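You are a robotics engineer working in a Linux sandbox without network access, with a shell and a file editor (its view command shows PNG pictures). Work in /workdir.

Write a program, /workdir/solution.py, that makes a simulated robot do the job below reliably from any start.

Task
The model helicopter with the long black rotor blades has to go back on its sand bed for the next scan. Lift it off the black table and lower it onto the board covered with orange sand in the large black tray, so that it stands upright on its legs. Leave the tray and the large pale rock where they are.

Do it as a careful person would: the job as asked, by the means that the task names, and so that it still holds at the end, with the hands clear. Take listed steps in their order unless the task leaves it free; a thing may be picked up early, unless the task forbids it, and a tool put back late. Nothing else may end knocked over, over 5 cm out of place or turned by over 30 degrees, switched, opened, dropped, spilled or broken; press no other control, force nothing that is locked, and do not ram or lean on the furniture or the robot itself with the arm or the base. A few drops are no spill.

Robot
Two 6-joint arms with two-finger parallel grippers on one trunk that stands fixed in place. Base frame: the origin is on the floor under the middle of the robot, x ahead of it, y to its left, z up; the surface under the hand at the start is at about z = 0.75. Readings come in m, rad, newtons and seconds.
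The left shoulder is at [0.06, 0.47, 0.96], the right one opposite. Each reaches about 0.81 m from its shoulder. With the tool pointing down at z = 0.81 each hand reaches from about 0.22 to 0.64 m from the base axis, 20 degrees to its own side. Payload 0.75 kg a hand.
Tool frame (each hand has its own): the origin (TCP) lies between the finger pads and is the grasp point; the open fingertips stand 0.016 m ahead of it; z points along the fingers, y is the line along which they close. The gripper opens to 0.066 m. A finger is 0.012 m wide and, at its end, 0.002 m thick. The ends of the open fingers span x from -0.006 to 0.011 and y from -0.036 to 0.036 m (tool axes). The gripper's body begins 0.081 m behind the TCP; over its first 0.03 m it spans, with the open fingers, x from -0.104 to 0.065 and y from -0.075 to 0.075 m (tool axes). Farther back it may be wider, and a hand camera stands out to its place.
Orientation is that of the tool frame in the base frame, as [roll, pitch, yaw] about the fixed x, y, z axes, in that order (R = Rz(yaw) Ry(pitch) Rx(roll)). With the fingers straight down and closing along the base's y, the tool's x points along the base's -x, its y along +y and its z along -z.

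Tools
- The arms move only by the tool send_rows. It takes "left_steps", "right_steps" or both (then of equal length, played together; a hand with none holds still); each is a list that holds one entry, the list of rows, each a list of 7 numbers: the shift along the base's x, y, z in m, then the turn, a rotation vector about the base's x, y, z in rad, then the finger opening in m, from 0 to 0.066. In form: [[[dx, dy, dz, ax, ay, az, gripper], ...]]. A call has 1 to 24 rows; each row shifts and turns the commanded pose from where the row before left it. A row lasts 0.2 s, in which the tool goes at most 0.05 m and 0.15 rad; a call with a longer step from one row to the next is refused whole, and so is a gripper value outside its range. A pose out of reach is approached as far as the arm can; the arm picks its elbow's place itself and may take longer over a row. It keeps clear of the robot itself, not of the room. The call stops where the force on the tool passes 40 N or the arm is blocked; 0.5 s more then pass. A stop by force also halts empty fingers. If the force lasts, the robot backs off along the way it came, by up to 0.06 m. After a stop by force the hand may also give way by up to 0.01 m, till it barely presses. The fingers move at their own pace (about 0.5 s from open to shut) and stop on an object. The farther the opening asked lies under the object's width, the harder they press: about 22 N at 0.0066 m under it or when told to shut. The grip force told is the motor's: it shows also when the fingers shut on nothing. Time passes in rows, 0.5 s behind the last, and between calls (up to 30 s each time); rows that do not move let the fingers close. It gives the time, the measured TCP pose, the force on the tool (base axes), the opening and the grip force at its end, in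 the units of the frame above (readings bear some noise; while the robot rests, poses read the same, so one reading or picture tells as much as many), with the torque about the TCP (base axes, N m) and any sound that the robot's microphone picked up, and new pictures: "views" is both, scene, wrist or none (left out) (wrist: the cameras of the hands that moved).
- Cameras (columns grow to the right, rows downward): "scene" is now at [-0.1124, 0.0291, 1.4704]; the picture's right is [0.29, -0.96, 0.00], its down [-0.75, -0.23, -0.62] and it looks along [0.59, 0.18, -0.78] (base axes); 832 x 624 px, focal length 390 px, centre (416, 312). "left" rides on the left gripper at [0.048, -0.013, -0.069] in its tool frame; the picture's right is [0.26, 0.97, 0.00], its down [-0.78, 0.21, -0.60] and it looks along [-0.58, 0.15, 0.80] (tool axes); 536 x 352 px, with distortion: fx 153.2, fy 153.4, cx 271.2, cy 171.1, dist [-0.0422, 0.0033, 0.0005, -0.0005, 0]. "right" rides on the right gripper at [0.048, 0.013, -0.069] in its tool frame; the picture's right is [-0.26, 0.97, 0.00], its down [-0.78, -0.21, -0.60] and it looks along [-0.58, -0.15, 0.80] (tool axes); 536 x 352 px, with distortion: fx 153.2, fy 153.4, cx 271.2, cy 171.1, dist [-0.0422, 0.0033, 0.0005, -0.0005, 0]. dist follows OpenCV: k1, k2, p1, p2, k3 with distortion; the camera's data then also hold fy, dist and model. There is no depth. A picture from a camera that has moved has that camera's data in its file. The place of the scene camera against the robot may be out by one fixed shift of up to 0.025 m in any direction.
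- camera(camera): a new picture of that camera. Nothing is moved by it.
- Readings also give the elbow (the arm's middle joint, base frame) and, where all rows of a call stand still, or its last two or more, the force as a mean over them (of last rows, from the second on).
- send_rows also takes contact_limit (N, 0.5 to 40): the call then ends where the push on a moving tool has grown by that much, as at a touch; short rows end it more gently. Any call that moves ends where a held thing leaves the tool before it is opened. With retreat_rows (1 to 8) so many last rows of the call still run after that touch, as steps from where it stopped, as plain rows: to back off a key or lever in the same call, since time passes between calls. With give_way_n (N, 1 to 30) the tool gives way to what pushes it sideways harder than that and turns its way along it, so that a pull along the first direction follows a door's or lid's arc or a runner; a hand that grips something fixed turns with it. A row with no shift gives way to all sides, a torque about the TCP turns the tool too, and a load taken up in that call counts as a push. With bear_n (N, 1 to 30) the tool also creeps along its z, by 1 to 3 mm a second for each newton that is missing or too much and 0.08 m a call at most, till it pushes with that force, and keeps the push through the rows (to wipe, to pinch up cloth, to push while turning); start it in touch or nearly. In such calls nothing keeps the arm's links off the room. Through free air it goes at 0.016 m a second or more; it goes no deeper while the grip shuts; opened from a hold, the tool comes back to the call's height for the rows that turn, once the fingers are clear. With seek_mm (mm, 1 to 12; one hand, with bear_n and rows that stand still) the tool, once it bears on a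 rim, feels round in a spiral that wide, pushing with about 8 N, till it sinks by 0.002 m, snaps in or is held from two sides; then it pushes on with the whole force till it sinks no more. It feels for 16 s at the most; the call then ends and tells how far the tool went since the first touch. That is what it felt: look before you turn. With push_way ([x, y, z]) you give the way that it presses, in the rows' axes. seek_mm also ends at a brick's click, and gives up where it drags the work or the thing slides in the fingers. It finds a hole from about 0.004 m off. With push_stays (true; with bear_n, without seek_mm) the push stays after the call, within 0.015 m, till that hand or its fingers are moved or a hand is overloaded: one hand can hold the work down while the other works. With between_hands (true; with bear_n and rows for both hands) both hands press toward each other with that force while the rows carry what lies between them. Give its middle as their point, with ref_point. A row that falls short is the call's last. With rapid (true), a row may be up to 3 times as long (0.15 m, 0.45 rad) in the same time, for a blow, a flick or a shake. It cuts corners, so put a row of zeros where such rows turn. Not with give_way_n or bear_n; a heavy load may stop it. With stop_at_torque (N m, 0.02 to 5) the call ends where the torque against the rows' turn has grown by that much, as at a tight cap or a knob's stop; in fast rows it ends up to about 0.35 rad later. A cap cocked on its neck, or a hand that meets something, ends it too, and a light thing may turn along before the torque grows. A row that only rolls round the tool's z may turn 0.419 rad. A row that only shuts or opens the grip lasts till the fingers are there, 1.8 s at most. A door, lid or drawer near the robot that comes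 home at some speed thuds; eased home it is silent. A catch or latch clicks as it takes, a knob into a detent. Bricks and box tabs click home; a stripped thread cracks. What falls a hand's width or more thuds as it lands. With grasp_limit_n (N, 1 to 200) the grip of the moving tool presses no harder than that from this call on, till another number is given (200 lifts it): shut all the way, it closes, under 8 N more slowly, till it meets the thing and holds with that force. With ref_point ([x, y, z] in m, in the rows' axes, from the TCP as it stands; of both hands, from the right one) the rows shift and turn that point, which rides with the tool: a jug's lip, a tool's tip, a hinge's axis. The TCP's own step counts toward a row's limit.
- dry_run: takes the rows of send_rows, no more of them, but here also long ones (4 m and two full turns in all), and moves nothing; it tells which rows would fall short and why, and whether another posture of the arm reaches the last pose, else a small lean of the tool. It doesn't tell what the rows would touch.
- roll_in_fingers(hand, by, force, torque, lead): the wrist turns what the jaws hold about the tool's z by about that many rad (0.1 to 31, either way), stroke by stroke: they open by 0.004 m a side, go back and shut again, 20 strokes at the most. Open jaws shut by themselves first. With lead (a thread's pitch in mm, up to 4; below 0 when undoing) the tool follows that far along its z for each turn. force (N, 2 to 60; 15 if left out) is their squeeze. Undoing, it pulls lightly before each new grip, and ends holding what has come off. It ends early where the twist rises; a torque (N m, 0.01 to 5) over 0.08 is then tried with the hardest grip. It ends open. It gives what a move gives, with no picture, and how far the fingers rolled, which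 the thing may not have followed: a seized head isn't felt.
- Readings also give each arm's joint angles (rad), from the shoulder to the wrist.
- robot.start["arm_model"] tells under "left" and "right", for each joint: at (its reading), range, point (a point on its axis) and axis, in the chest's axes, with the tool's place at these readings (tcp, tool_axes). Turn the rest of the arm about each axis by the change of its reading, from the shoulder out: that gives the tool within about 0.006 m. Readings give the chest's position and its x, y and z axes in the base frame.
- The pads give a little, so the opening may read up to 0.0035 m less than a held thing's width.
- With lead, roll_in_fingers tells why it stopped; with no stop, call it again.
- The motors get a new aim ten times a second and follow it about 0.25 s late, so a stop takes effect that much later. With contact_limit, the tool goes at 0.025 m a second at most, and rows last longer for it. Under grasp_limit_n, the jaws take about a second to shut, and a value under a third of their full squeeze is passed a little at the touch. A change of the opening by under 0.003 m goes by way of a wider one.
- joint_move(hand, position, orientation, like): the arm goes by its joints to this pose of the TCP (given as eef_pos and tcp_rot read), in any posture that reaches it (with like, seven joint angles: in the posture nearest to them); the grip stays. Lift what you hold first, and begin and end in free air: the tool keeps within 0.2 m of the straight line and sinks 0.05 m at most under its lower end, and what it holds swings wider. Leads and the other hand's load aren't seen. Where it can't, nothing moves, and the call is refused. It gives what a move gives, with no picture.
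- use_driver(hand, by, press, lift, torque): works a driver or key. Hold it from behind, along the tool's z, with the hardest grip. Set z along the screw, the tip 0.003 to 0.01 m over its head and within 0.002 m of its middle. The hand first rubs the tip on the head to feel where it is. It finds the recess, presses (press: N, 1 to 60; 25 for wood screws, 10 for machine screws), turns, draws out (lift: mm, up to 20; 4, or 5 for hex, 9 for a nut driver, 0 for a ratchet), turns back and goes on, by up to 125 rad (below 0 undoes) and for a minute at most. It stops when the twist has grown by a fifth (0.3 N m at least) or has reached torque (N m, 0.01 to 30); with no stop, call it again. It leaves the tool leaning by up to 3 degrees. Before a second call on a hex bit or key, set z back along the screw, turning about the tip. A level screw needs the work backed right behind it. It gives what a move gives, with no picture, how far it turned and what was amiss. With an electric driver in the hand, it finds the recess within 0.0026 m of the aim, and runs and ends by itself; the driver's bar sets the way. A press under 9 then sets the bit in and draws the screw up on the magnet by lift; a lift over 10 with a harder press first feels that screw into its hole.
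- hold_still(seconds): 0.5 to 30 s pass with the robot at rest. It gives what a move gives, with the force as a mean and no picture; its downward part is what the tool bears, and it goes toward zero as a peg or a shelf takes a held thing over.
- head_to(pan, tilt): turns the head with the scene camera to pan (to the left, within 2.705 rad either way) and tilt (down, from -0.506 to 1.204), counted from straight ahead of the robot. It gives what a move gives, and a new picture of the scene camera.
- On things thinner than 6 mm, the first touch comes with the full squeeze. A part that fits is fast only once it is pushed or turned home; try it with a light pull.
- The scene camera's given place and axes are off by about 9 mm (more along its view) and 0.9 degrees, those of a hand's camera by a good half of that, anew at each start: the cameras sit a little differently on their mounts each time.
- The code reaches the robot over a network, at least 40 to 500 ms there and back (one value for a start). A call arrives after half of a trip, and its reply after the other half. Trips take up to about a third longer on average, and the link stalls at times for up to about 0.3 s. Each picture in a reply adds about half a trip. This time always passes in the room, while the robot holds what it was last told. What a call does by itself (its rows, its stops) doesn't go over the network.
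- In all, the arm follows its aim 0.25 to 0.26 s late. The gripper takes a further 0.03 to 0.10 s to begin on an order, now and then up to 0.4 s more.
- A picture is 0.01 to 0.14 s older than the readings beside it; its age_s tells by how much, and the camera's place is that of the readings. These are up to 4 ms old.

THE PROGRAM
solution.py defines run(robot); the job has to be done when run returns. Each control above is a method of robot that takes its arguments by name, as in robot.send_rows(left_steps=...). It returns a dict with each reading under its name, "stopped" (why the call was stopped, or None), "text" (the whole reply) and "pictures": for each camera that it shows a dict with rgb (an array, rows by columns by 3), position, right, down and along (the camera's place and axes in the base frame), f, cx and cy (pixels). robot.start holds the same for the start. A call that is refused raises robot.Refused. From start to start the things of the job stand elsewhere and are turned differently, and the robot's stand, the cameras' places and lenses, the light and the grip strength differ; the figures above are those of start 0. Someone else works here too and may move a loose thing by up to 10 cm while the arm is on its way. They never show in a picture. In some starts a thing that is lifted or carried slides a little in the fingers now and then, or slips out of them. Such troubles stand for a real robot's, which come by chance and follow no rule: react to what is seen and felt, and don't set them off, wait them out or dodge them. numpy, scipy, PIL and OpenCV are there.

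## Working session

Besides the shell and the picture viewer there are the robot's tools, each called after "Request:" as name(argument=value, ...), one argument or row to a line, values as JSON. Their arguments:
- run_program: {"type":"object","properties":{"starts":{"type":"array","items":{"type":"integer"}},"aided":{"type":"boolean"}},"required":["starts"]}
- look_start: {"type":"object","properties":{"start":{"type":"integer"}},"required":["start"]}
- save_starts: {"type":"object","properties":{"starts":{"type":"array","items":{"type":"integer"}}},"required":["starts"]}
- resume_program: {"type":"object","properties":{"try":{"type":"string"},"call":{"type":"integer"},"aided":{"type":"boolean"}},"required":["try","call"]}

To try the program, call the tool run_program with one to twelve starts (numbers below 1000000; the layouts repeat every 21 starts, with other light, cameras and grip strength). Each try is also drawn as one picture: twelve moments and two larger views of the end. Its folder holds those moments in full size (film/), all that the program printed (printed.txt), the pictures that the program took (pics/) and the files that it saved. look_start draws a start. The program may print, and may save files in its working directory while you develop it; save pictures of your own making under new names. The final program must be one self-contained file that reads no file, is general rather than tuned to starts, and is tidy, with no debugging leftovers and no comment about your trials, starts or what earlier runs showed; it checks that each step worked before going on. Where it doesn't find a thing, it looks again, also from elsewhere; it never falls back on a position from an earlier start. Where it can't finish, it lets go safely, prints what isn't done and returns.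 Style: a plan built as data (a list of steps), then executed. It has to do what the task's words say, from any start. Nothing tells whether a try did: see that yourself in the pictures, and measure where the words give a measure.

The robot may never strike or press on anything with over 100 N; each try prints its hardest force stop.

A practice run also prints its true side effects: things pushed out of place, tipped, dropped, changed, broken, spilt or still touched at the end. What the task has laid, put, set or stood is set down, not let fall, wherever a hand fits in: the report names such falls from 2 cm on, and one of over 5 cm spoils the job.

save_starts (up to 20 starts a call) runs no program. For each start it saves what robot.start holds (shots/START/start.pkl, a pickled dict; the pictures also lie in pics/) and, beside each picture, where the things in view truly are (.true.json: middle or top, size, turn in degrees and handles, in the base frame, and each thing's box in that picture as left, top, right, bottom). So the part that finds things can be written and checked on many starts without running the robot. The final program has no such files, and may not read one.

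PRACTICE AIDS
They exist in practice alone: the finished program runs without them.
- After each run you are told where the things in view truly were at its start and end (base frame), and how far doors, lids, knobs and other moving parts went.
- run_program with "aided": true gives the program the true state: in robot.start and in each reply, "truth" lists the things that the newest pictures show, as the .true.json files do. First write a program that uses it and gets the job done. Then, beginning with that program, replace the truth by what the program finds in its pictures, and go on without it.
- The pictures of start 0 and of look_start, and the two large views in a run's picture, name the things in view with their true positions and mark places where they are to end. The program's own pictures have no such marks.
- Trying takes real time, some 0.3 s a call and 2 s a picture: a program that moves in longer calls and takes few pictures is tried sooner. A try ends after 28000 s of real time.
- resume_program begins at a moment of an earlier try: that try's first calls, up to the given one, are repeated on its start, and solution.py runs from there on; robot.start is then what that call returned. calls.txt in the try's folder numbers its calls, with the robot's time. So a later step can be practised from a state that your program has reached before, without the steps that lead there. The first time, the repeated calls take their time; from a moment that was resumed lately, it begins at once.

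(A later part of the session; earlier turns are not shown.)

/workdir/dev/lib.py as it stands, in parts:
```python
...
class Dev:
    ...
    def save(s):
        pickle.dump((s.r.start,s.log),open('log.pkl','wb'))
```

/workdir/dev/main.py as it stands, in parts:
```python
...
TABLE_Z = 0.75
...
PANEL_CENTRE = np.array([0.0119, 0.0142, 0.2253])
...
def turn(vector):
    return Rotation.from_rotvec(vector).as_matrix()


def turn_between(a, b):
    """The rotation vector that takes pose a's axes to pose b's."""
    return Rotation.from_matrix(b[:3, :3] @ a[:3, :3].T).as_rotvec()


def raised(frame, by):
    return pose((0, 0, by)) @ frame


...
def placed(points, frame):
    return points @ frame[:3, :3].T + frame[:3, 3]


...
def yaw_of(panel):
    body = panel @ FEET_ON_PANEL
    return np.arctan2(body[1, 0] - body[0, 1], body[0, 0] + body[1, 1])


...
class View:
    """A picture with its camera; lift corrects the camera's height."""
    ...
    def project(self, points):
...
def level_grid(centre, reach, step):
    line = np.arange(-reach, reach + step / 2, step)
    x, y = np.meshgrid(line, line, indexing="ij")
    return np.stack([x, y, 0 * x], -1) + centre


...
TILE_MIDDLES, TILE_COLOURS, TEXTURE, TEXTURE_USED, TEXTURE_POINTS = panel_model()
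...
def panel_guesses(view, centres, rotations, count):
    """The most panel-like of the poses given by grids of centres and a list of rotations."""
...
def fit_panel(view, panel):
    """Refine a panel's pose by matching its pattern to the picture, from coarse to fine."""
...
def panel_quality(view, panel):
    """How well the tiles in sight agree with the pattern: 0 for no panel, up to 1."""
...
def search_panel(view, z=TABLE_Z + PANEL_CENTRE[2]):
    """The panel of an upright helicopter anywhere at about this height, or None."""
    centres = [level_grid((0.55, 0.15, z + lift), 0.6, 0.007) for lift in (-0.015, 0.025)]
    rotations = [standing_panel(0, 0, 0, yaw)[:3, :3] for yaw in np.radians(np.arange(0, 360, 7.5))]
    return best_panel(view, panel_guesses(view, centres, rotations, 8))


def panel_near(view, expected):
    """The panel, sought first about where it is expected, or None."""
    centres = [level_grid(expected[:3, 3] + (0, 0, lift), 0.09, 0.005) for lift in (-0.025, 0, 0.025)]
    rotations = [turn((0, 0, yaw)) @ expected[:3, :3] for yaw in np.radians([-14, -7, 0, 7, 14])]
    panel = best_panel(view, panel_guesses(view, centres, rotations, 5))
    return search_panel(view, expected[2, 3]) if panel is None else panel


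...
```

Request:
run_program(
  starts=[20,22,24,37],
)

```text
start 20: the program ran to its end; ended at 99 s after 51 calls; force stops 0; side effects: none; picture: runs/018_start20/film.png
truly, at the start (base frame, m): model helicopter middle [0.407, 0.262, 0.869], turned -58.0 degrees; sandy wooden board top [0.557, -0.144, 0.767], turned -91.0 degrees; tape strip middle [0.279, -0.025, 0.75], turned -90.0 degrees; upper rotor middle [0.418, 0.261, 0.927], turned to 0.0 degrees (shut 0.0, open 360.0); tape strip middle [0.363, 0.067, 0.75], turned 0.0 degrees; lower rotor middle [0.413, 0.261, 0.897], turned to -0.0 degrees (shut 0.0, open 360.0); lens flap middle [0.299, -0.391, 0.9], turned to 170.0 degrees (shut 0.0, open 170.0); wooden board middle [0.557, -0.144, 0.768], turned -91.0 degrees; black tray middle [0.557, -0.144, 0.772], turned -91.0 degrees; zoom ring middle [0.308, -0.44, 0.8], turned to 0.0 degrees (shut 0.0, open 70.0); shutter button middle [0.35, -0.475, 0.839], slid to -0.0 (shut 0.0, open 0.002); battery lid middle [0.383, -0.48, 0.827], turned to -0.0 degrees (shut 0.0, open 110.0); battery lid latch middle [0.404, -0.469, 0.806], slid to 0.0 (shut 0.0, open 0.014); camera middle [0.326, -0.462, 0.804], turned -170.0 degrees; camera power switch middle [0.358, -0.51, 0.843], slid to 0.0 (shut 0.0, open 0.01); mode dial middle [0.28, -0.512, 0.844], turned to 0.0 degrees (shut 0.0, open 120.0)
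truly, at the end (base frame, m): model helicopter middle [0.544, -0.133, 0.892], turned -88.0 degrees; sandy wooden board top [0.557, -0.144, 0.767], turned -91.0 degrees; lens flap middle [0.299, -0.391, 0.9], turned to 170.0 degrees (shut 0.0, open 170.0); mode dial middle [0.28, -0.512, 0.844], turned to 0.0 degrees (shut 0.0, open 120.0); camera power switch middle [0.358, -0.51, 0.843], slid to 0.0 (shut 0.0, open 0.01); shutter button middle [0.35, -0.475, 0.839], slid to -0.0 (shut 0.0, open 0.002); battery lid middle [0.383, -0.48, 0.827], turned to -0.0 degrees (shut 0.0, open 110.0); camera middle [0.326, -0.462, 0.804], turned -170.0 degrees; zoom ring middle [0.308, -0.44, 0.8], turned to 0.0 degrees (shut 0.0, open 70.0)
truly, parts that move: upper rotor turns from 0 (shut) to 360 (open) degrees: 0 at the start, -2 to 0.2 on the way, -1.9 at the end; lower rotor turns from 0 (shut) to 360 (open) degrees: -0 at the start, -0.2 to 2 on the way, 1.9 at the end; lens flap turns from 0 (shut) to 170 (open) degrees: 170 at the start, 170 to 170 on the way, 170 at the end; zoom ring turns from 0 (shut) to 70 (open) degrees: 0 at the start, 0 to 0 on the way, 0 at the end; shutter button slides from 0 (shut) to 2 (open) mm: -0 at the start, -0 to -0 on the way, -0 at the end; battery lid turns from 0 (shut) to 110 (open) degrees: -0 at the start, -0 to -0 on the way, -0 at the end; battery lid latch slides from 0 (shut) to 14 (open) mm: 0 at the start, 0 to 0 on the way, 0 at the end; camera power switch slides from 0 (shut) to 10 (open) mm: 0 at the start, 0 to 0 on the way, 0 at the end
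Done: it stands with its feet 24 mm inside the sand's edge, leaning by 0.6 degrees.

start 22: the simulator could not run this start; take another

start 24: the simulator could not run this start; take another

start 37: the simulator could not run this start; take another
```

View /workdir/runs/018_start20/film.png

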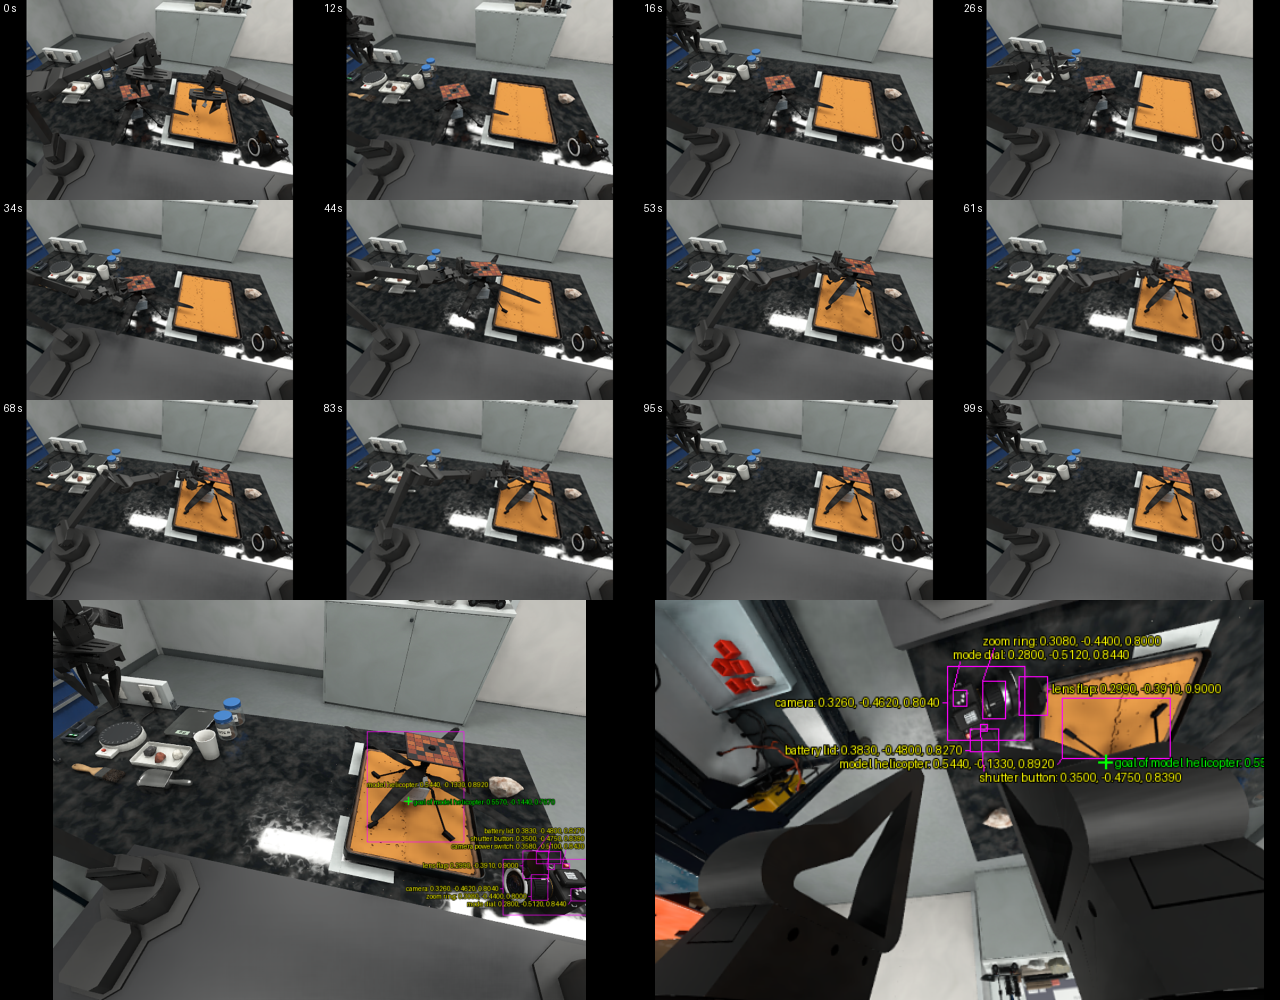

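Request:
run_program(
  starts=[1,3,16,1050,2102,3154,4205,5256,6307,7358],
)

```text
start 1: the simulator could not run this start; take another

start 3: the simulator could not run this start; take another

start 16: the simulator could not run this start; take another

start 1050: the program ran to its end; ended at 102 s after 51 calls; force stops 0; side effects: none; picture: runs/019_start1050/film.png
truly, at the start (base frame, m): model helicopter middle [0.38, 0.312, 0.869], turned -132.0 degrees; sandy wooden board top [0.557, -0.094, 0.767], turned -91.0 degrees; upper rotor middle [0.382, 0.301, 0.927], turned to 0.0 degrees (shut 0.0, open 360.0); lower rotor middle [0.381, 0.306, 0.897], turned to -0.0 degrees (shut 0.0, open 360.0); rotor switch middle [0.403, 0.298, 0.869], slid to 0.0 (shut 0.0, open 0.012); tape strip middle [0.279, 0.025, 0.75], turned -90.0 degrees; lens flap middle [0.299, -0.341, 0.9], turned to 170.0 degrees (shut 0.0, open 170.0); tape strip middle [0.363, 0.117, 0.75], turned 0.0 degrees; wooden board middle [0.557, -0.094, 0.768], turned -91.0 degrees; black tray middle [0.557, -0.094, 0.772], turned -91.0 degrees; zoom ring middle [0.308, -0.39, 0.8], turned to 0.0 degrees (shut 0.0, open 70.0); shutter button middle [0.35, -0.425, 0.839], slid to -0.0 (shut 0.0, open 0.002)
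truly, at the end (base frame, m): model helicopter middle [0.548, -0.093, 0.892], turned -88.0 degrees; sandy wooden board top [0.557, -0.094, 0.767], turned -91.0 degrees; lens flap middle [0.299, -0.341, 0.9], turned to 170.0 degrees (shut 0.0, open 170.0); mode dial middle [0.28, -0.462, 0.844], turned to 0.0 degrees (shut 0.0, open 120.0); camera power switch middle [0.358, -0.46, 0.843], slid to 0.0 (shut 0.0, open 0.01); shutter button middle [0.35, -0.425, 0.839], slid to -0.0 (shut 0.0, open 0.002); battery lid middle [0.383, -0.43, 0.827], turned to -0.0 degrees (shut 0.0, open 110.0); camera middle [0.326, -0.412, 0.804], turned -170.0 degrees; zoom ring middle [0.308, -0.39, 0.8], turned to 0.0 degrees (shut 0.0, open 70.0); battery lid latch middle [0.404, -0.419, 0.806], slid to 0.0 (shut 0.0, open 0.014)
truly, parts that move: upper rotor turns from 0 (shut) to 360 (open) degrees: 0 at the start, 0 to 1.7 on the way, 1.7 at the end; lower rotor turns from 0 (shut) to 360 (open) degrees: -0 at the start, -1.6 to -0 on the way, -1.6 at the end; rotor switch slides from 0 (shut) to 12 (open) mm: 0 at the start, 0 to 0 on the way, 0 at the end; lens flap turns from 0 (shut) to 170 (open) degrees: 170 at the start, 170 to 170 on the way, 170 at the end; zoom ring turns from 0 (shut) to 70 (open) degrees: 0 at the start, 0 to 0 on the way, 0 at the end; shutter button slides from 0 (shut) to 2 (open) mm: -0 at the start, -0 to -0 on the way, -0 at the end; mode dial turns from 0 (shut) to 120 (open) degrees: 0 at the start, 0 to 0 on the way, 0 at the end; camera power switch slides from 0 (shut) to 10 (open) mm: 0 at the start, 0 to 0 on the way, 0 at the end
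Done: it stands with its feet 31 mm inside the sand's edge, leaning by 0.6 degrees.

start 2102: the program ran to its end; ended at 91 s after 50 calls; force stops 0; side effects: none; picture: runs/019_start2102/film.png
truly, at the start (base frame, m): model helicopter middle [0.489, 0.311, 0.869], turned -89.0 degrees; sandy wooden board top [0.607, -0.094, 0.767], turned -91.0 degrees; upper rotor middle [0.498, 0.304, 0.927], turned to 0.0 degrees (shut 0.0, open 360.0); tape strip middle [0.33, 0.024, 0.75], turned -90.0 degrees; lower rotor middle [0.494, 0.307, 0.897], turned to -0.0 degrees (shut 0.0, open 360.0); tape strip middle [0.413, 0.117, 0.75], turned 0.0 degrees; lens flap middle [0.349, -0.341, 0.9], turned to 170.0 degrees (shut 0.0, open 170.0); wooden board middle [0.607, -0.094, 0.768], turned -91.0 degrees; black tray middle [0.607, -0.094, 0.772], turned -91.0 degrees; zoom ring middle [0.358, -0.39, 0.8], turned to 0.0 degrees (shut 0.0, open 70.0); shutter button middle [0.4, -0.425, 0.839], slid to -0.0 (shut 0.0, open 0.002); battery lid middle [0.432, -0.43, 0.827], turned to -0.0 degrees (shut 0.0, open 110.0); camera middle [0.376, -0.412, 0.804], turned -170.0 degrees; battery lid latch middle [0.454, -0.419, 0.806], slid to 0.0 (shut 0.0, open 0.014); mode dial middle [0.33, -0.462, 0.844], turned to 0.0 degrees (shut 0.0, open 120.0); camera power switch middle [0.408, -0.461, 0.843], slid to 0.0 (shut 0.0, open 0.01)
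truly, at the end (base frame, m): model helicopter middle [0.596, -0.083, 0.892], turned 179.0 degrees; sandy wooden board top [0.607, -0.094, 0.767], turned -91.0 degrees; mode dial middle [0.33, -0.462, 0.844], turned to 0.0 degrees (shut 0.0, open 120.0); lens flap middle [0.349, -0.341, 0.9], turned to 170.0 degrees (shut 0.0, open 170.0); camera power switch middle [0.408, -0.461, 0.843], slid to 0.0 (shut 0.0, open 0.01); shutter button middle [0.4, -0.425, 0.839], slid to -0.0 (shut 0.0, open 0.002); battery lid middle [0.432, -0.43, 0.827], turned to -0.0 degrees (shut 0.0, open 110.0); camera middle [0.376, -0.412, 0.804], turned -170.0 degrees; zoom ring middle [0.358, -0.39, 0.8], turned to 0.0 degrees (shut 0.0, open 70.0)
truly, parts that move: upper rotor turns from 0 (shut) to 360 (open) degrees: 0 at the start, -3.6 to 0.3 on the way, -3.5 at the end; lower rotor turns from 0 (shut) to 360 (open) degrees: -0 at the start, -0.3 to 3.5 on the way, 3.4 at the end; lens flap turns from 0 (shut) to 170 (open) degrees: 170 at the start, 170 to 170 on the way, 170 at the end; zoom ring turns from 0 (shut) to 70 (open) degrees: 0 at the start, 0 to 0 on the way, 0 at the end; shutter button slides from 0 (shut) to 2 (open) mm: -0 at the start, -0 to -0 on the way, -0 at the end; battery lid turns from 0 (shut) to 110 (open) degrees: -0 at the start, -0 to -0 on the way, -0 at the end; battery lid latch slides from 0 (shut) to 14 (open) mm: 0 at the start, 0 to 0 on the way, 0 at the end; mode dial turns from 0 (shut) to 120 (open) degrees: 0 at the start, 0 to 0 on the way, 0 at the end
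Done: it stands with its feet 28 mm inside the sand's edge, leaning by 0.9 degrees.

start 3154: the program ran to its end; ended at 97 s after 54 calls; force stops 0; side effects: none; picture: runs/019_start3154/film.png
truly, at the start (base frame, m): model helicopter middle [0.533, 0.289, 0.869], turned -32.0 degrees; sandy wooden board top [0.557, -0.144, 0.767], turned -91.0 degrees; upper rotor middle [0.543, 0.292, 0.927], turned to 0.0 degrees (shut 0.0, open 360.0); lower rotor middle [0.539, 0.291, 0.897], turned to -0.0 degrees (shut 0.0, open 360.0); tape strip middle [0.279, -0.026, 0.75], turned -90.0 degrees; lens flap middle [0.299, -0.391, 0.9], turned to 170.0 degrees (shut 0.0, open 170.0); tape strip middle [0.363, 0.067, 0.75], turned 0.0 degrees; wooden board middle [0.557, -0.144, 0.768], turned -91.0 degrees; black tray middle [0.557, -0.144, 0.772], turned -91.0 degrees; zoom ring middle [0.308, -0.44, 0.8], turned to 0.0 degrees (shut 0.0, open 70.0); shutter button middle [0.35, -0.475, 0.839], slid to -0.0 (shut 0.0, open 0.002); battery lid middle [0.382, -0.48, 0.827], turned to -0.0 degrees (shut 0.0, open 110.0); battery lid latch middle [0.404, -0.469, 0.806], slid to 0.0 (shut 0.0, open 0.014); camera middle [0.326, -0.462, 0.804], turned -170.0 degrees; camera power switch middle [0.357, -0.511, 0.843], slid to 0.0 (shut 0.0, open 0.01); mode dial middle [0.28, -0.512, 0.844], turned to 0.0 degrees (shut 0.0, open 120.0)
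truly, at the end (base frame, m): model helicopter middle [0.55, -0.132, 0.892], turned -89.0 degrees; sandy wooden board top [0.557, -0.144, 0.767], turned -91.0 degrees; lens flap middle [0.299, -0.391, 0.9], turned to 170.0 degrees (shut 0.0, open 170.0); mode dial middle [0.28, -0.512, 0.844], turned to 0.0 degrees (shut 0.0, open 120.0); camera power switch middle [0.357, -0.511, 0.843], slid to 0.0 (shut 0.0, open 0.01); shutter button middle [0.35, -0.475, 0.839], slid to -0.0 (shut 0.0, open 0.002); battery lid middle [0.382, -0.48, 0.827], turned to -0.0 degrees (shut 0.0, open 110.0); camera middle [0.326, -0.462, 0.804], turned -170.0 degrees; zoom ring middle [0.308, -0.44, 0.8], turned to 0.0 degrees (shut 0.0, open 70.0)
truly, parts that move: upper rotor turns from 0 (shut) to 360 (open) degrees: 0 at the start, -1.3 to 0.3 on the way, -0.8 at the end; lower rotor turns from 0 (shut) to 360 (open) degrees: -0 at the start, -0.3 to 1.3 on the way, 0.9 at the end; lens flap turns from 0 (shut) to 170 (open) degrees: 170 at the start, 170 to 170 on the way, 170 at the end; zoom ring turns from 0 (shut) to 70 (open) degrees: 0 at the start, 0 to 0 on the way, 0 at the end; shutter button slides from 0 (shut) to 2 (open) mm: -0 at the start, -0 to -0 on the way, -0 at the end; battery lid turns from 0 (shut) to 110 (open) degrees: -0 at the start, -0 to -0 on the way, -0 at the end; battery lid latch slides from 0 (shut) to 14 (open) mm: 0 at the start, 0 to 0 on the way, 0 at the end; camera power switch slides from 0 (shut) to 10 (open) mm: 0 at the start, 0 to 0 on the way, 0 at the end
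Could not lift it: the helicopter has not come along with the hand
Done: it stands with its feet 23 mm inside the sand's edge, leaning by 0.3 degrees.

start 4205: the program ran to its end; ended at 92 s after 50 calls; force stops 0; side effects: none; picture: runs/019_start4205/film.png
truly, at the start (base frame, m): model helicopter middle [0.528, 0.338, 0.869], turned 116.0 degrees; sandy wooden board top [0.557, -0.094, 0.767], turned -91.0 degrees; upper rotor middle [0.517, 0.34, 0.927], turned to 0.0 degrees (shut 0.0, open 360.0); lower rotor middle [0.522, 0.339, 0.897], turned to -0.0 degrees (shut 0.0, open 360.0); rotor switch middle [0.506, 0.322, 0.869], slid to 0.0 (shut 0.0, open 0.012); lens flap middle [0.299, -0.341, 0.9], turned to 170.0 degrees (shut 0.0, open 170.0); tape strip middle [0.279, 0.025, 0.75], turned -90.0 degrees; tape strip middle [0.363, 0.117, 0.75], turned 0.0 degrees; wooden board middle [0.557, -0.094, 0.768], turned -91.0 degrees; black tray middle [0.557, -0.094, 0.772], turned -91.0 degrees; zoom ring middle [0.308, -0.39, 0.8], turned to 0.0 degrees (shut 0.0, open 70.0); shutter button middle [0.35, -0.425, 0.839], slid to -0.0 (shut 0.0, open 0.002); battery lid middle [0.383, -0.43, 0.827], turned to -0.0 degrees (shut 0.0, open 110.0); battery lid latch middle [0.404, -0.419, 0.806], slid to 0.0 (shut 0.0, open 0.014); camera middle [0.326, -0.412, 0.804], turned -170.0 degrees; camera power switch middle [0.358, -0.46, 0.843], slid to 0.0 (shut 0.0, open 0.01)
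truly, at the end (base frame, m): model helicopter middle [0.567, -0.094, 0.894], turned 90.0 degrees; sandy wooden board top [0.557, -0.094, 0.767], turned -91.0 degrees; lens flap middle [0.299, -0.341, 0.9], turned to 170.0 degrees (shut 0.0, open 170.0); mode dial middle [0.28, -0.462, 0.844], turned to 0.0 degrees (shut 0.0, open 120.0); camera power switch middle [0.358, -0.46, 0.843], slid to 0.0 (shut 0.0, open 0.01); shutter button middle [0.35, -0.425, 0.839], slid to -0.0 (shut 0.0, open 0.002); battery lid middle [0.383, -0.43, 0.827], turned to -0.0 degrees (shut 0.0, open 110.0); camera middle [0.326, -0.412, 0.804], turned -170.0 degrees; zoom ring middle [0.308, -0.39, 0.8], turned to 0.0 degrees (shut 0.0, open 70.0)
truly, parts that move: upper rotor turns from 0 (shut) to 360 (open) degrees: 0 at the start, -1.6 to 0 on the way, -1.6 at the end; lower rotor turns from 0 (shut) to 360 (open) degrees: -0 at the start, -0 to 1.7 on the way, 1.7 at the end; rotor switch slides from 0 (shut) to 12 (open) mm: 0 at the start, 0 to 0 on the way, 0 at the end; lens flap turns from 0 (shut) to 170 (open) degrees: 170 at the start, 170 to 170 on the way, 170 at the end; zoom ring turns from 0 (shut) to 70 (open) degrees: 0 at the start, 0 to 0 on the way, 0 at the end; shutter button slides from 0 (shut) to 2 (open) mm: -0 at the start, -0 to -0 on the way, -0 at the end; battery lid turns from 0 (shut) to 110 (open) degrees: -0 at the start, -0 to -0 on the way, -0 at the end; battery lid latch slides from 0 (shut) to 14 (open) mm: 0 at the start, 0 to 0 on the way, 0 at the end
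Done: it stands with its feet 38 mm inside the sand's edge, leaning by 1.1 degrees.

start 5256: the program ran to its end; ended at 94 s after 52 calls; force stops 0; side effects: none; picture: runs/019_start5256/film.png
truly, at the start (base frame, m): model helicopter middle [0.534, 0.371, 0.869], turned -68.0 degrees; sandy wooden board top [0.557, -0.094, 0.767], turned -91.0 degrees; upper rotor middle [0.544, 0.368, 0.927], turned to 0.0 degrees (shut 0.0, open 360.0); lower rotor middle [0.54, 0.369, 0.897], turned to -0.0 degrees (shut 0.0, open 360.0); lens flap middle [0.299, -0.341, 0.9], turned to 170.0 degrees (shut 0.0, open 170.0); tape strip middle [0.279, 0.025, 0.75], turned -90.0 degrees; wooden board middle [0.557, -0.094, 0.768], turned -91.0 degrees; black tray middle [0.557, -0.094, 0.772], turned -91.0 degrees; tape strip middle [0.363, 0.117, 0.75], turned 0.0 degrees; zoom ring middle [0.308, -0.39, 0.8], turned to 0.0 degrees (shut 0.0, open 70.0); shutter button middle [0.35, -0.425, 0.839], slid to -0.0 (shut 0.0, open 0.002); battery lid middle [0.383, -0.43, 0.827], turned to -0.0 degrees (shut 0.0, open 110.0); battery lid latch middle [0.404, -0.419, 0.806], slid to 0.0 (shut 0.0, open 0.014); camera middle [0.326, -0.412, 0.804], turned -170.0 degrees; camera power switch middle [0.358, -0.46, 0.843], slid to 0.0 (shut 0.0, open 0.01); mode dial middle [0.28, -0.462, 0.844], turned to 0.0 degrees (shut 0.0, open 120.0)
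truly, at the end (base frame, m): model helicopter middle [0.564, -0.093, 0.892], turned -90.0 degrees; sandy wooden board top [0.557, -0.094, 0.767], turned -91.0 degrees; lens flap middle [0.299, -0.341, 0.9], turned to 170.0 degrees (shut 0.0, open 170.0); mode dial middle [0.28, -0.462, 0.844], turned to 0.0 degrees (shut 0.0, open 120.0); camera power switch middle [0.358, -0.46, 0.843], slid to 0.0 (shut 0.0, open 0.01); shutter button middle [0.35, -0.425, 0.839], slid to -0.0 (shut 0.0, open 0.002); battery lid middle [0.383, -0.43, 0.827], turned to -0.0 degrees (shut 0.0, open 110.0); camera middle [0.326, -0.412, 0.804], turned -170.0 degrees; zoom ring middle [0.308, -0.39, 0.8], turned to 0.0 degrees (shut 0.0, open 70.0)
truly, parts that move: upper rotor turns from 0 (shut) to 360 (open) degrees: 0 at the start, -0.7 to 0 on the way, -0.5 at the end; lower rotor turns from 0 (shut) to 360 (open) degrees: -0 at the start, -0 to 0.7 on the way, 0.6 at the end; lens flap turns from 0 (shut) to 170 (open) degrees: 170 at the start, 170 to 170 on the way, 170 at the end; zoom ring turns from 0 (shut) to 70 (open) degrees: 0 at the start, 0 to 0 on the way, 0 at the end; shutter button slides from 0 (shut) to 2 (open) mm: -0 at the start, -0 to -0 on the way, -0 at the end; battery lid turns from 0 (shut) to 110 (open) degrees: -0 at the start, -0 to -0 on the way, -0 at the end; battery lid latch slides from 0 (shut) to 14 (open) mm: 0 at the start, 0 to 0 on the way, 0 at the end; camera power switch slides from 0 (shut) to 10 (open) mm: 0 at the start, 0 to 0 on the way, 0 at the end
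Done: it stands with its feet 38 mm inside the sand's edge, leaning by 1.2 degrees.

start 6307: the program ran to its end; ended at 96 s after 56 calls; force stops 0; side effects: none; picture: runs/019_start6307/film.png
truly, at the start (base frame, m): model helicopter middle [0.523, 0.401, 0.869], turned -111.0 degrees; sandy wooden board top [0.557, -0.044, 0.767], turned -91.0 degrees; upper rotor middle [0.529, 0.392, 0.927], turned to 0.0 degrees (shut 0.0, open 360.0); lower rotor middle [0.526, 0.395, 0.897], turned to -0.0 degrees (shut 0.0, open 360.0); tape strip middle [0.28, 0.074, 0.75], turned -90.0 degrees; lens flap middle [0.299, -0.291, 0.9], turned to 170.0 degrees (shut 0.0, open 170.0); tape strip middle [0.363, 0.167, 0.75], turned 0.0 degrees; wooden board middle [0.557, -0.044, 0.768], turned -91.0 degrees; black tray middle [0.557, -0.044, 0.772], turned -91.0 degrees; zoom ring middle [0.308, -0.34, 0.8], turned to 0.0 degrees (shut 0.0, open 70.0); shutter button middle [0.35, -0.375, 0.839], slid to -0.0 (shut 0.0, open 0.002); battery lid middle [0.382, -0.38, 0.827], turned to -0.0 degrees (shut 0.0, open 110.0); battery lid latch middle [0.404, -0.369, 0.806], slid to 0.0 (shut 0.0, open 0.014); camera middle [0.326, -0.362, 0.804], turned -170.0 degrees; camera power switch middle [0.358, -0.411, 0.843], slid to 0.0 (shut 0.0, open 0.01); mode dial middle [0.28, -0.412, 0.844], turned to 0.0 degrees (shut 0.0, open 120.0)
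truly, at the end (base frame, m): model helicopter middle [0.55, -0.028, 0.892], turned 176.0 degrees; sandy wooden board top [0.557, -0.044, 0.767], turned -91.0 degrees; mode dial middle [0.28, -0.412, 0.844], turned to 0.0 degrees (shut 0.0, open 120.0); camera power switch middle [0.358, -0.411, 0.843], slid to 0.0 (shut 0.0, open 0.01); lens flap middle [0.299, -0.291, 0.9], turned to 170.0 degrees (shut 0.0, open 170.0); shutter button middle [0.35, -0.375, 0.839], slid to -0.0 (shut 0.0, open 0.002); battery lid middle [0.382, -0.38, 0.827], turned to -0.0 degrees (shut 0.0, open 110.0); camera middle [0.326, -0.362, 0.804], turned -170.0 degrees; zoom ring middle [0.308, -0.34, 0.8], turned to 0.0 degrees (shut 0.0, open 70.0)
truly, parts that move: upper rotor turns from 0 (shut) to 360 (open) degrees: 0 at the start, -0.8 to 0.1 on the way, -0.7 at the end; lower rotor turns from 0 (shut) to 360 (open) degrees: -0 at the start, -0.1 to 0.8 on the way, 0.7 at the end; lens flap turns from 0 (shut) to 170 (open) degrees: 170 at the start, 170 to 170 on the way, 170 at the end; zoom ring turns from 0 (shut) to 70 (open) degrees: 0 at the start, 0 to 0 on the way, 0 at the end; shutter button slides from 0 (shut) to 2 (open) mm: -0 at the start, -0 to -0 on the way, -0 at the end; battery lid turns from 0 (shut) to 110 (open) degrees: -0 at the start, -0 to -0 on the way, -0 at the end; battery lid latch slides from 0 (shut) to 14 (open) mm: 0 at the start, 0 to 0 on the way, 0 at the end; camera power switch slides from 0 (shut) to 10 (open) mm: 0 at the start, 0 to 0 on the way, 0 at the end
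Done: it stands with its feet 18 mm inside the sand's edge, leaning by 1.6 degrees.

start 7358: the program ran to its end; ended at 95 s after 49 calls; force stops 0; side effects: none; picture: runs/019_start7358/film.png
truly, at the start (base frame, m): model helicopter middle [0.407, 0.321, 0.869], turned 122.0 degrees; sandy wooden board top [0.557, -0.094, 0.767], turned -91.0 degrees; upper rotor middle [0.396, 0.322, 0.927], turned to 0.0 degrees (shut 0.0, open 360.0); lower rotor middle [0.401, 0.322, 0.897], turned to -0.0 degrees (shut 0.0, open 360.0); lens flap middle [0.299, -0.341, 0.9], turned to 170.0 degrees (shut 0.0, open 170.0); tape strip middle [0.28, 0.024, 0.75], turned -90.0 degrees; tape strip middle [0.363, 0.117, 0.75], turned 0.0 degrees; wooden board middle [0.557, -0.094, 0.768], turned -91.0 degrees; black tray middle [0.557, -0.094, 0.772], turned -91.0 degrees; zoom ring middle [0.308, -0.39, 0.8], turned to 0.0 degrees (shut 0.0, open 70.0); shutter button middle [0.35, -0.425, 0.839], slid to -0.0 (shut 0.0, open 0.002); battery lid middle [0.382, -0.43, 0.827], turned to -0.0 degrees (shut 0.0, open 110.0); battery lid latch middle [0.404, -0.419, 0.806], slid to 0.0 (shut 0.0, open 0.014); camera middle [0.326, -0.412, 0.804], turned -170.0 degrees; camera power switch middle [0.358, -0.461, 0.843], slid to 0.0 (shut 0.0, open 0.01); mode dial middle [0.28, -0.462, 0.844], turned to 0.0 degrees (shut 0.0, open 120.0)
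truly, at the end (base frame, m): model helicopter middle [0.572, -0.081, 0.893], turned 86.0 degrees; sandy wooden board top [0.557, -0.094, 0.767], turned -91.0 degrees; lens flap middle [0.299, -0.341, 0.9], turned to 170.0 degrees (shut 0.0, open 170.0); mode dial middle [0.28, -0.462, 0.844], turned to 0.0 degrees (shut 0.0, open 120.0); camera power switch middle [0.358, -0.461, 0.843], slid to 0.0 (shut 0.0, open 0.01); shutter button middle [0.35, -0.425, 0.839], slid to -0.0 (shut 0.0, open 0.002); battery lid middle [0.382, -0.43, 0.827], turned to -0.0 degrees (shut 0.0, open 110.0); camera middle [0.326, -0.412, 0.804], turned -170.0 degrees; zoom ring middle [0.308, -0.39, 0.8], turned to 0.0 degrees (shut 0.0, open 70.0)
truly, parts that move: upper rotor turns from 0 (shut) to 360 (open) degrees: 0 at the start, 0 to 3.1 on the way, 3.1 at the end; lower rotor turns from 0 (shut) to 360 (open) degrees: -0 at the start, -2.1 to -0 on the way, -2.1 at the end; lens flap turns from 0 (shut) to 170 (open) degrees: 170 at the start, 170 to 170 on the way, 170 at the end; zoom ring turns from 0 (shut) to 70 (open) degrees: 0 at the start, 0 to 0 on the way, 0 at the end; shutter button slides from 0 (shut) to 2 (open) mm: -0 at the start, -0 to -0 on the way, -0 at the end; battery lid turns from 0 (shut) to 110 (open) degrees: -0 at the start, -0 to -0 on the way, -0 at the end; battery lid latch slides from 0 (shut) to 14 (open) mm: 0 at the start, 0 to 0 on the way, 0 at the end; camera power switch slides from 0 (shut) to 10 (open) mm: 0 at the start, 0 to 0 on the way, 0 at the end
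Done: it stands with its feet 19 mm inside the sand's edge, leaning by 0.8 degrees.
```

View /workdir/runs/019_start3154/film.png

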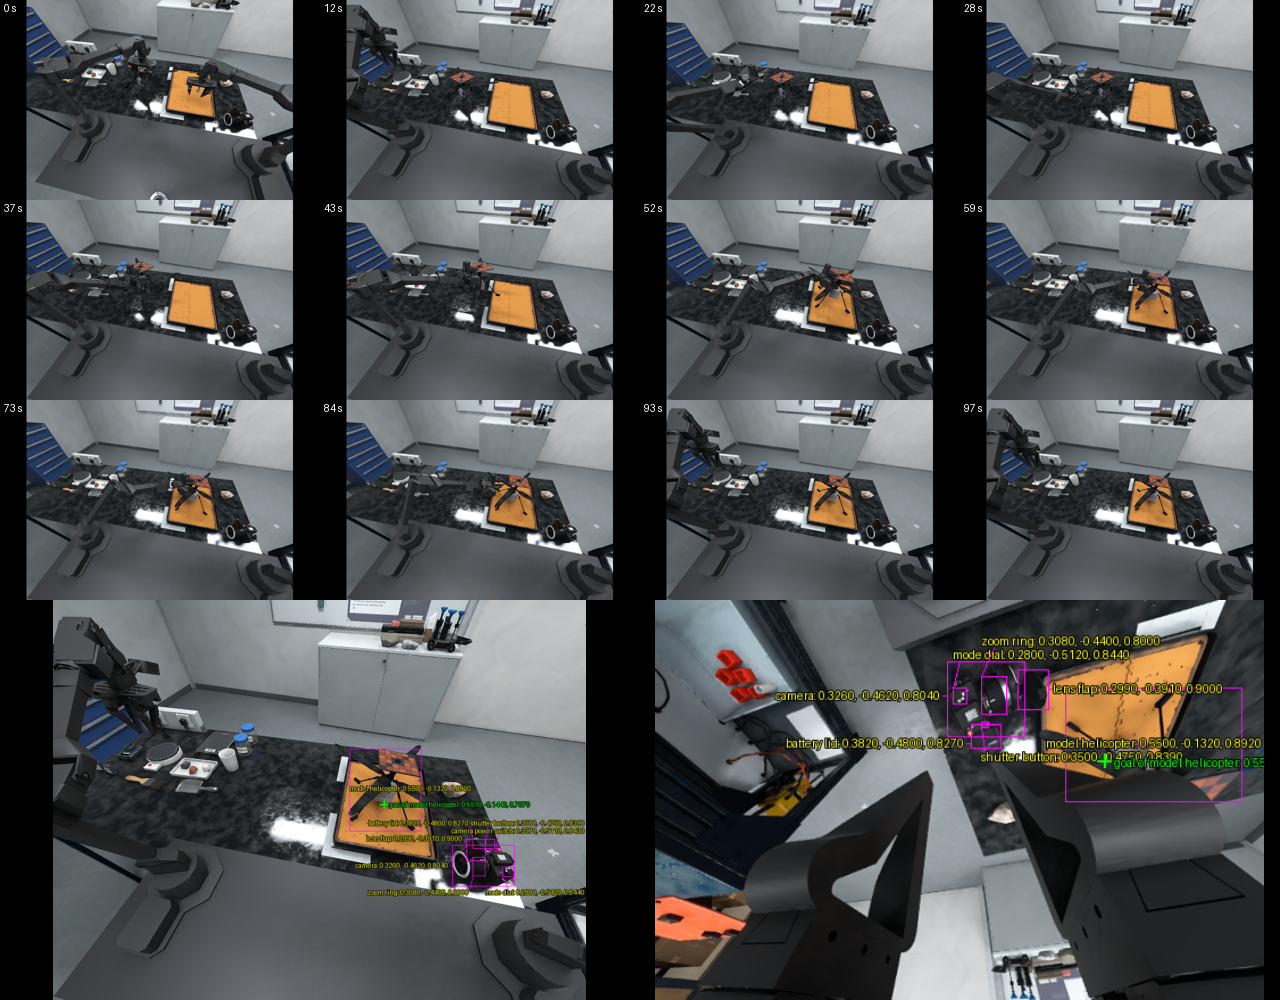

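```bash
cd /workdir; ls runs/019_start3154 runs/019_start3154/pics; cut -c1-220 runs/019_start3154/calls.txt | sed -n 1,60p
```

```text
runs/019_start3154:
calls.txt
film
film.png
pics
printed.txt
solution.py

runs/019_start3154/pics:
000_left.json
000_left.png
000_right.json
000_right.png
000_scene.json
000_scene.png
005_scene.json
005_scene.png
006_scene.json
006_scene.png
007_scene.json
007_scene.png
011_left.json
011_left.png
013_left.json
013_left.png
014_scene.json
014_scene.png
016_scene.json
016_scene.png
018_scene.json
018_scene.png
022_scene.json
022_scene.png
024_scene.json
024_scene.png
026_scene.json
026_scene.png
028_scene.json
028_scene.png
030_scene.json
030_scene.png
031_scene.json
031_scene.png
033_scene.json
033_scene.png
047_scene.json
047_scene.png
061_scene.json
061_scene.png
062_scene.json
062_scene.png
063_scene.json
063_scene.png
1 2.0 s send_rows
2 6.5 s send_rows
3 10.9 s send_rows
4 12.0 s head_to
5 12.2 s camera
6 16.1 s camera
7 20.4 s joint_move
8 21.8 s send_rows
9 21.9 s camera
10 23.9 s send_rows
11 24.0 s camera
12 24.6 s camera
13 28.1 s send_rows
14 28.2 s camera
15 31.9 s send_rows
16 32.0 s camera
17 34.0 s send_rows
18 37.0 s send_rows
19 37.1 s camera
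20 38.7 s send_rows
21 38.8 s camera
22 43.4 s send_rows
23 43.5 s camera
24 47.3 s send_rows
25 47.4 s camera
26 51.2 s send_rows
27 51.3 s camera
28 51.9 s camera
29 53.9 s send_rows
30 54.0 s camera
31 55.8 s send_rows
32 57.0 s send_rows
33 58.2 s send_rows
34 59.4 s send_rows
35 60.6 s send_rows
36 61.9 s send_rows
37 63.1 s send_rows
38 64.3 s send_rows
39 65.5 s send_rows
40 66.7 s send_rows
41 67.6 s send_rows
42 67.7 s camera
43 69.9 s send_rows
44 72.7 s send_rows
45 75.6 s send_rows
46 78.8 s send_rows
47 82.0 s send_rows
48 84.0 s send_rows
49 86.6 s send_rows
50 88.6 s send_rows
51 92.1 s joint_move
52 93.2 s head_to
53 93.4 s camera
54 96.8 s camera
```

```bash
cd /workdir; cat > dev/t17.py <<'E'
import sys, json, numpy as np, cv2
sys.path.insert(0,'dev')
from main import *
from PIL import Image
def load(d,n,lift=0):
    j=json.load(open(f'{d}/pics/{n}_scene.json')); j['rgb']=np.array(Image.open(f'{d}/pics/{n}_scene.png').convert('RGB'))
    return View(j,lift)
d=sys.argv[1]
v=load(d,'006'); r=search_panel(v); lift=TABLE_Z+PANEL_CENTRE[2]-r[2,3]; r=raised(r,lift)
print('rest',r[:3,3].round(3),np.degrees(yaw_of(r)).round(1),lift)
crops=[]
for n,dz in (('018',0),('022',0.08),('024',0.08)):
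    v=load(d,n,lift); e=raised(r,dz)
    centres = [level_grid(e[:3, 3] + (0, 0, l), 0.09, 0.005) for l in (-0.025, 0, 0.025)]
    rotations = [turn((0, 0, yaw)) @ e[:3, :3] for yaw in np.radians([-14, -7, 0, 7, 14])]
    for g in panel_guesses(v,centres,rotations,5):
        p=fit_panel(v,g); print(n,(g[:3,3]-e[:3,3]).round(3),'->',(p[:3,3]-e[:3,3]).round(3),np.degrees(turn_between(e,p)).round(1),round(float(panel_quality(v,p)),2))
    p=panel_near(v,e); print(' =>',None if p is None else ((p[:3,3]-e[:3,3]).round(3),np.degrees(turn_between(e,p)).round(1),panel_quality(v,p)))
    c=v.project(e[:3,3]).astype(int); im=v.rgb.astype(np.uint8)[c[1]-45:c[1]+45,c[0]-60:c[0]+60]; im=cv2.resize(im,None,fx=4,fy=4,interpolation=cv2.INTER_CUBIC)
    if p is not None:
        for q in v.project(placed(TILE_MIDDLES,p)): cv2.circle(im,tuple(((q-c+(60,45)+.5)*4).astype(int)),2,(0,255,0),-1)
    crops.append(im)
Image.fromarray(np.hstack(crops)).save('pics/t17.png')
E
python dev/t17.py runs/019_start3154
```

```text
rest [0.523 0.289 0.975] -31.8 -0.007616227961739885
018 [0. 0. 0.] -> [ 0.072  0.029 -0.057] [-2.4 -4.1 -1.8] 0.93
018 [ 0.035  0.01  -0.025] -> [ 0.106  0.046 -0.084] [-8.4 -7.  -3.5] 0.42
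018 [-0.03  -0.015  0.025] -> [ 0.026  0.011 -0.019] [ 1.4 -0.9 -0.4] 0.96
018 [0. 0. 0.] -> [ 0.066  0.027 -0.052] [-2.1 -3.8 -1.5] 0.93
018 [ 0.035  0.01  -0.025] -> [ 0.115  0.051 -0.092] [-9.8 -7.8 -3.7] 0.25
 => (array([ 0.072,  0.029, -0.057]), array([-2.4, -4.1, -1.8]), np.float32(0.9264608))
022 [0.015 0.005 0.   ] -> [ 0.021  0.009 -0.003] [ 1.7 -0.1 -1.3] 0.95
022 [ 0.055  0.02  -0.025] -> [ 0.072  0.028 -0.037] [ 3.4 -2.7  1.1] 0.93
022 [-0.025 -0.01   0.025] -> [0.003 0.008 0.002] [-3.2 -5.5 -5.5] 0.64
022 [ 0.06   0.02  -0.025] -> [ 0.132  0.052 -0.072] [ 7.4 -1.2  1. ] 0.75
022 [-0.025 -0.01   0.025] -> [-0.022 -0.004  0.02 ] [-1.8 -2.5 -4.5] 0.85
 => (array([ 0.021,  0.009, -0.003]), array([ 1.7, -0.1, -1.3]), np.float32(0.94991255))
024 [0.015 0.005 0.   ] -> [0.01  0.007 0.003] [-1.2 -1.7 -2.7] 0.94
024 [-0.025 -0.01   0.025] -> [-0.013  0.002  0.012] [-4.6 -5.4 -6.2] 0.56
024 [ 0.055  0.025 -0.025] -> [ 0.109  0.042 -0.057] [ 6.  -2.5  2. ] 0.87
024 [ 0.06   0.025 -0.025] -> [ 0.132  0.052 -0.069] [7.1 0.5 0.1] 0.55
024 [0.015 0.01  0.   ] -> [ 0.031  0.014 -0.008] [ 1.8  0.  -1.8] 0.93
 => (array([0.01 , 0.007, 0.003]), array([-1.2, -1.7, -2.7]), np.float32(0.9445681))
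```

View /workdir/pics/t17.png

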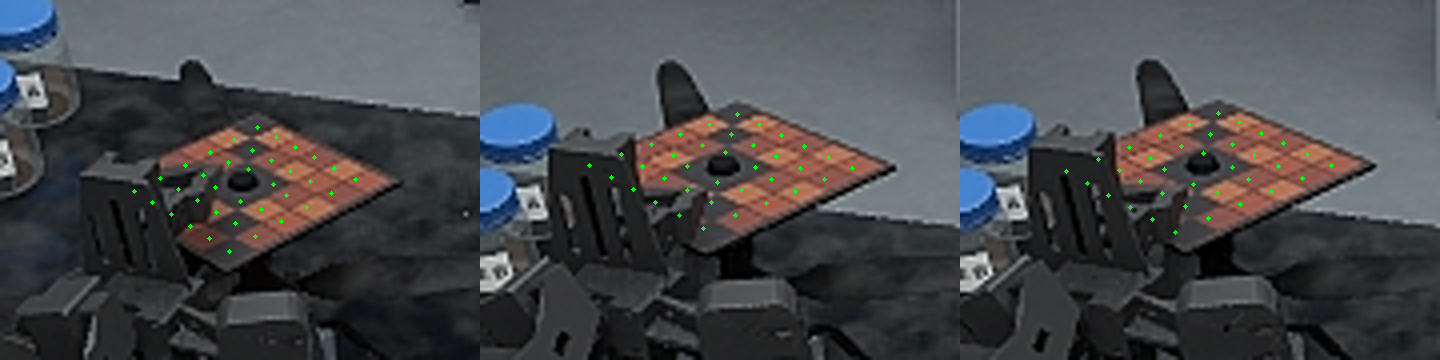

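```bash
cd /workdir; cat dev/t7.py; ls runs/*/log.pkl | wc -l; ls runs/*/log.pkl | tr '\n' ' '; nproc; python dev/t7.py runs/017_start4 | head -50
```

```text
import sys,pickle; sys.path.insert(0,'dev')
from main import *
np.set_printoptions(precision=1,suppress=True,linewidth=200)
st,log=pickle.load(open(sys.argv[1]+'/log.pkl','rb'))
for i,(n,names,kw,r) in enumerate(log,1):
    for c,p in r.get('pictures',{}).items():
        h=[t for t in r.get('truth',[]) if t['name']=='model helicopter']
        if not h or c=='right': continue
        h=h[0]; P=standing_panel(*h['centre'][:2],h['centre'][2]-0.119,np.radians(h['yaw']))
        v=View({**p,'rgb':cv2.imdecode(p['rgb'],1)}); f=panel_near(v,P)
        print(i,names[0],c,None if f is None else ((f[:3,3]-P[:3,3])*1e3,np.degrees(turn_between(P,f)),round(float(panel_quality(v,f)),2)))
45
runs/002_start2/log.pkl runs/003_start2/log.pkl runs/004_start2/log.pkl runs/005_start2/log.pkl runs/005_start7/log.pkl runs/006_start0/log.pkl runs/006_start2/log.pkl runs/007_start0/log.pkl runs/007_start13/log.pkl runs/007_start4/log.pkl runs/007_start5/log.pkl runs/007_start7/log.pkl runs/007_start8/log.pkl runs/008_start10/log.pkl runs/008_start11/log.pkl runs/008_start12/log.pkl runs/008_start14/log.pkl runs/008_start15/log.pkl runs/008_start19/log.pkl runs/008_start6/log.pkl runs/008_start9/log.pkl runs/009_start15/log.pkl runs/009_start17/log.pkl runs/009_start18/log.pkl runs/009_start19/log.pkl runs/010_start105/log.pkl runs/010_start212/log.pkl runs/010_start319/log.pkl runs/010_start426/log.pkl runs/010_start533/log.pkl runs/010_start640/log.pkl runs/010_start747/log.pkl runs/010_start854/log.pkl runs/011_start0/log.pkl runs/011_start10/log.pkl runs/011_start4/log.pkl runs/011_start8/log.pkl runs/012_start0/log.pkl runs/012_start10/log.pkl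 runs/012_start8/log.pkl runs/013_start0/log.pkl runs/013_start10/log.pkl runs/013_start8/log.pkl runs/017_start4/log.pkl runs/017_start8/log.pkl 2
4 clear_view scene (array([-21.5, -24.8,   8.5]), array([-0.4, -0.2, -0.1]), 0.97)
5 find_helicopter scene (array([-21.6, -24.8,   8.6]), array([-0.4, -0.2, -0.1]), 0.97)
6 find_bed scene (array([-21.4, -24.7,   8.4]), array([-0.4, -0.2, -0.1]), 0.97)
9 measure left (array([-0.2, 17.6, -0.5]), array([-1.5,  0.7,  2.4]), 0.95)
11 measure left (array([ 4.7, 16.4,  0.5]), array([-1.9, -0.1,  2.6]), 0.94)
12 measure scene (array([-19.9, -24.1,   7.3]), array([-0.3, -0.3, -0.1]), 0.96)
14 sink scene (array([-21.3, -24.6,   8.3]), array([-0.4, -0.2, -0.1]), 0.97)
16 pinch scene (array([ 32.7,  -4.7, -32.8]), array([ 1.5, -2.5, -0.9]), 0.86)
19 lift scene (array([  1.7, -16.9,  -9. ]), array([ 1. , -0.9, -0.2]), 0.95)
21 carry scene (array([ -0.7, -17.7,  -6.3]), array([ 0.3, -0.1, -0.9]), 0.97)
48 carry scene None
56 clear_view scene (array([-28.6, -10. ,  10.2]), array([-5.2, -2.6, -0.8]), 0.97)
57 find_helicopter scene (array([-28.3, -10. ,   9.9]), array([-5.2, -2.7, -0.8]), 0.97)
58 find_bed scene (array([-28.2, -10. ,   9.9]), array([-5.2, -2.7, -0.8]), 0.97)
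61 measure left (array([ 6.5, 26.5,  2.5]), array([-6.1, -2. ,  2.2]), 0.85)
63 measure left (array([ 21.8,  -6.6, -11.2]), array([-8.2, -6.6,  9. ]), 0.78)
64 measure scene (array([-28. , -10. ,   9.7]), array([-5.2, -2.7, -0.8]), 0.97)
66 sink scene (array([-28.6, -10. ,  10.2]), array([-5.2, -2.6, -0.8]), 0.97)
68 pinch scene (array([-27.4, -10.1,   9.3]), array([-4.9, -2.7, -0.7]), 0.88)
72 lift scene (array([-27.1, -10.9,   7. ]), array([-4.5, -3.6, -0.8]), 0.97)
74 carry scene (array([-26.2, -11.3,   7.1]), array([-3.2, -2.5,  0. ]), 0.97)
76 carry scene (array([-25.1, -12. ,   8.6]), array([-1.6, -0.8, -0.4]), 0.97)
78 carry scene (array([-24.8, -13.8,   9.2]), array([ 0.5,  0.5, -0.4]), 0.97)
79 aim scene (array([-25.3, -13.8,   9.7]), array([ 0.5,  0.4, -0.4]), 0.97)
81 aim scene (array([-25.6, -13.5,   9.9]), array([ 0.3,  0.3, -0.6]), 0.97)
92 check_landing scene (array([-25.1, -13.3,  10.7]), array([-0.1,  0.1, -0.7]), 0.97)
102 clear_view scene (array([-25.9, -13.2,  11.4]), array([ 0. ,  0.3, -0.7]), 0.97)
103 find_helicopter scene (array([-25.8, -13.2,  11.4]), array([ 0. ,  0.3, -0.7]), 0.97)
104 find_bed scene (array([-25.7, -13.2,  11.3]), array([ 0. ,  0.3, -0.7]), 0.97)
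```

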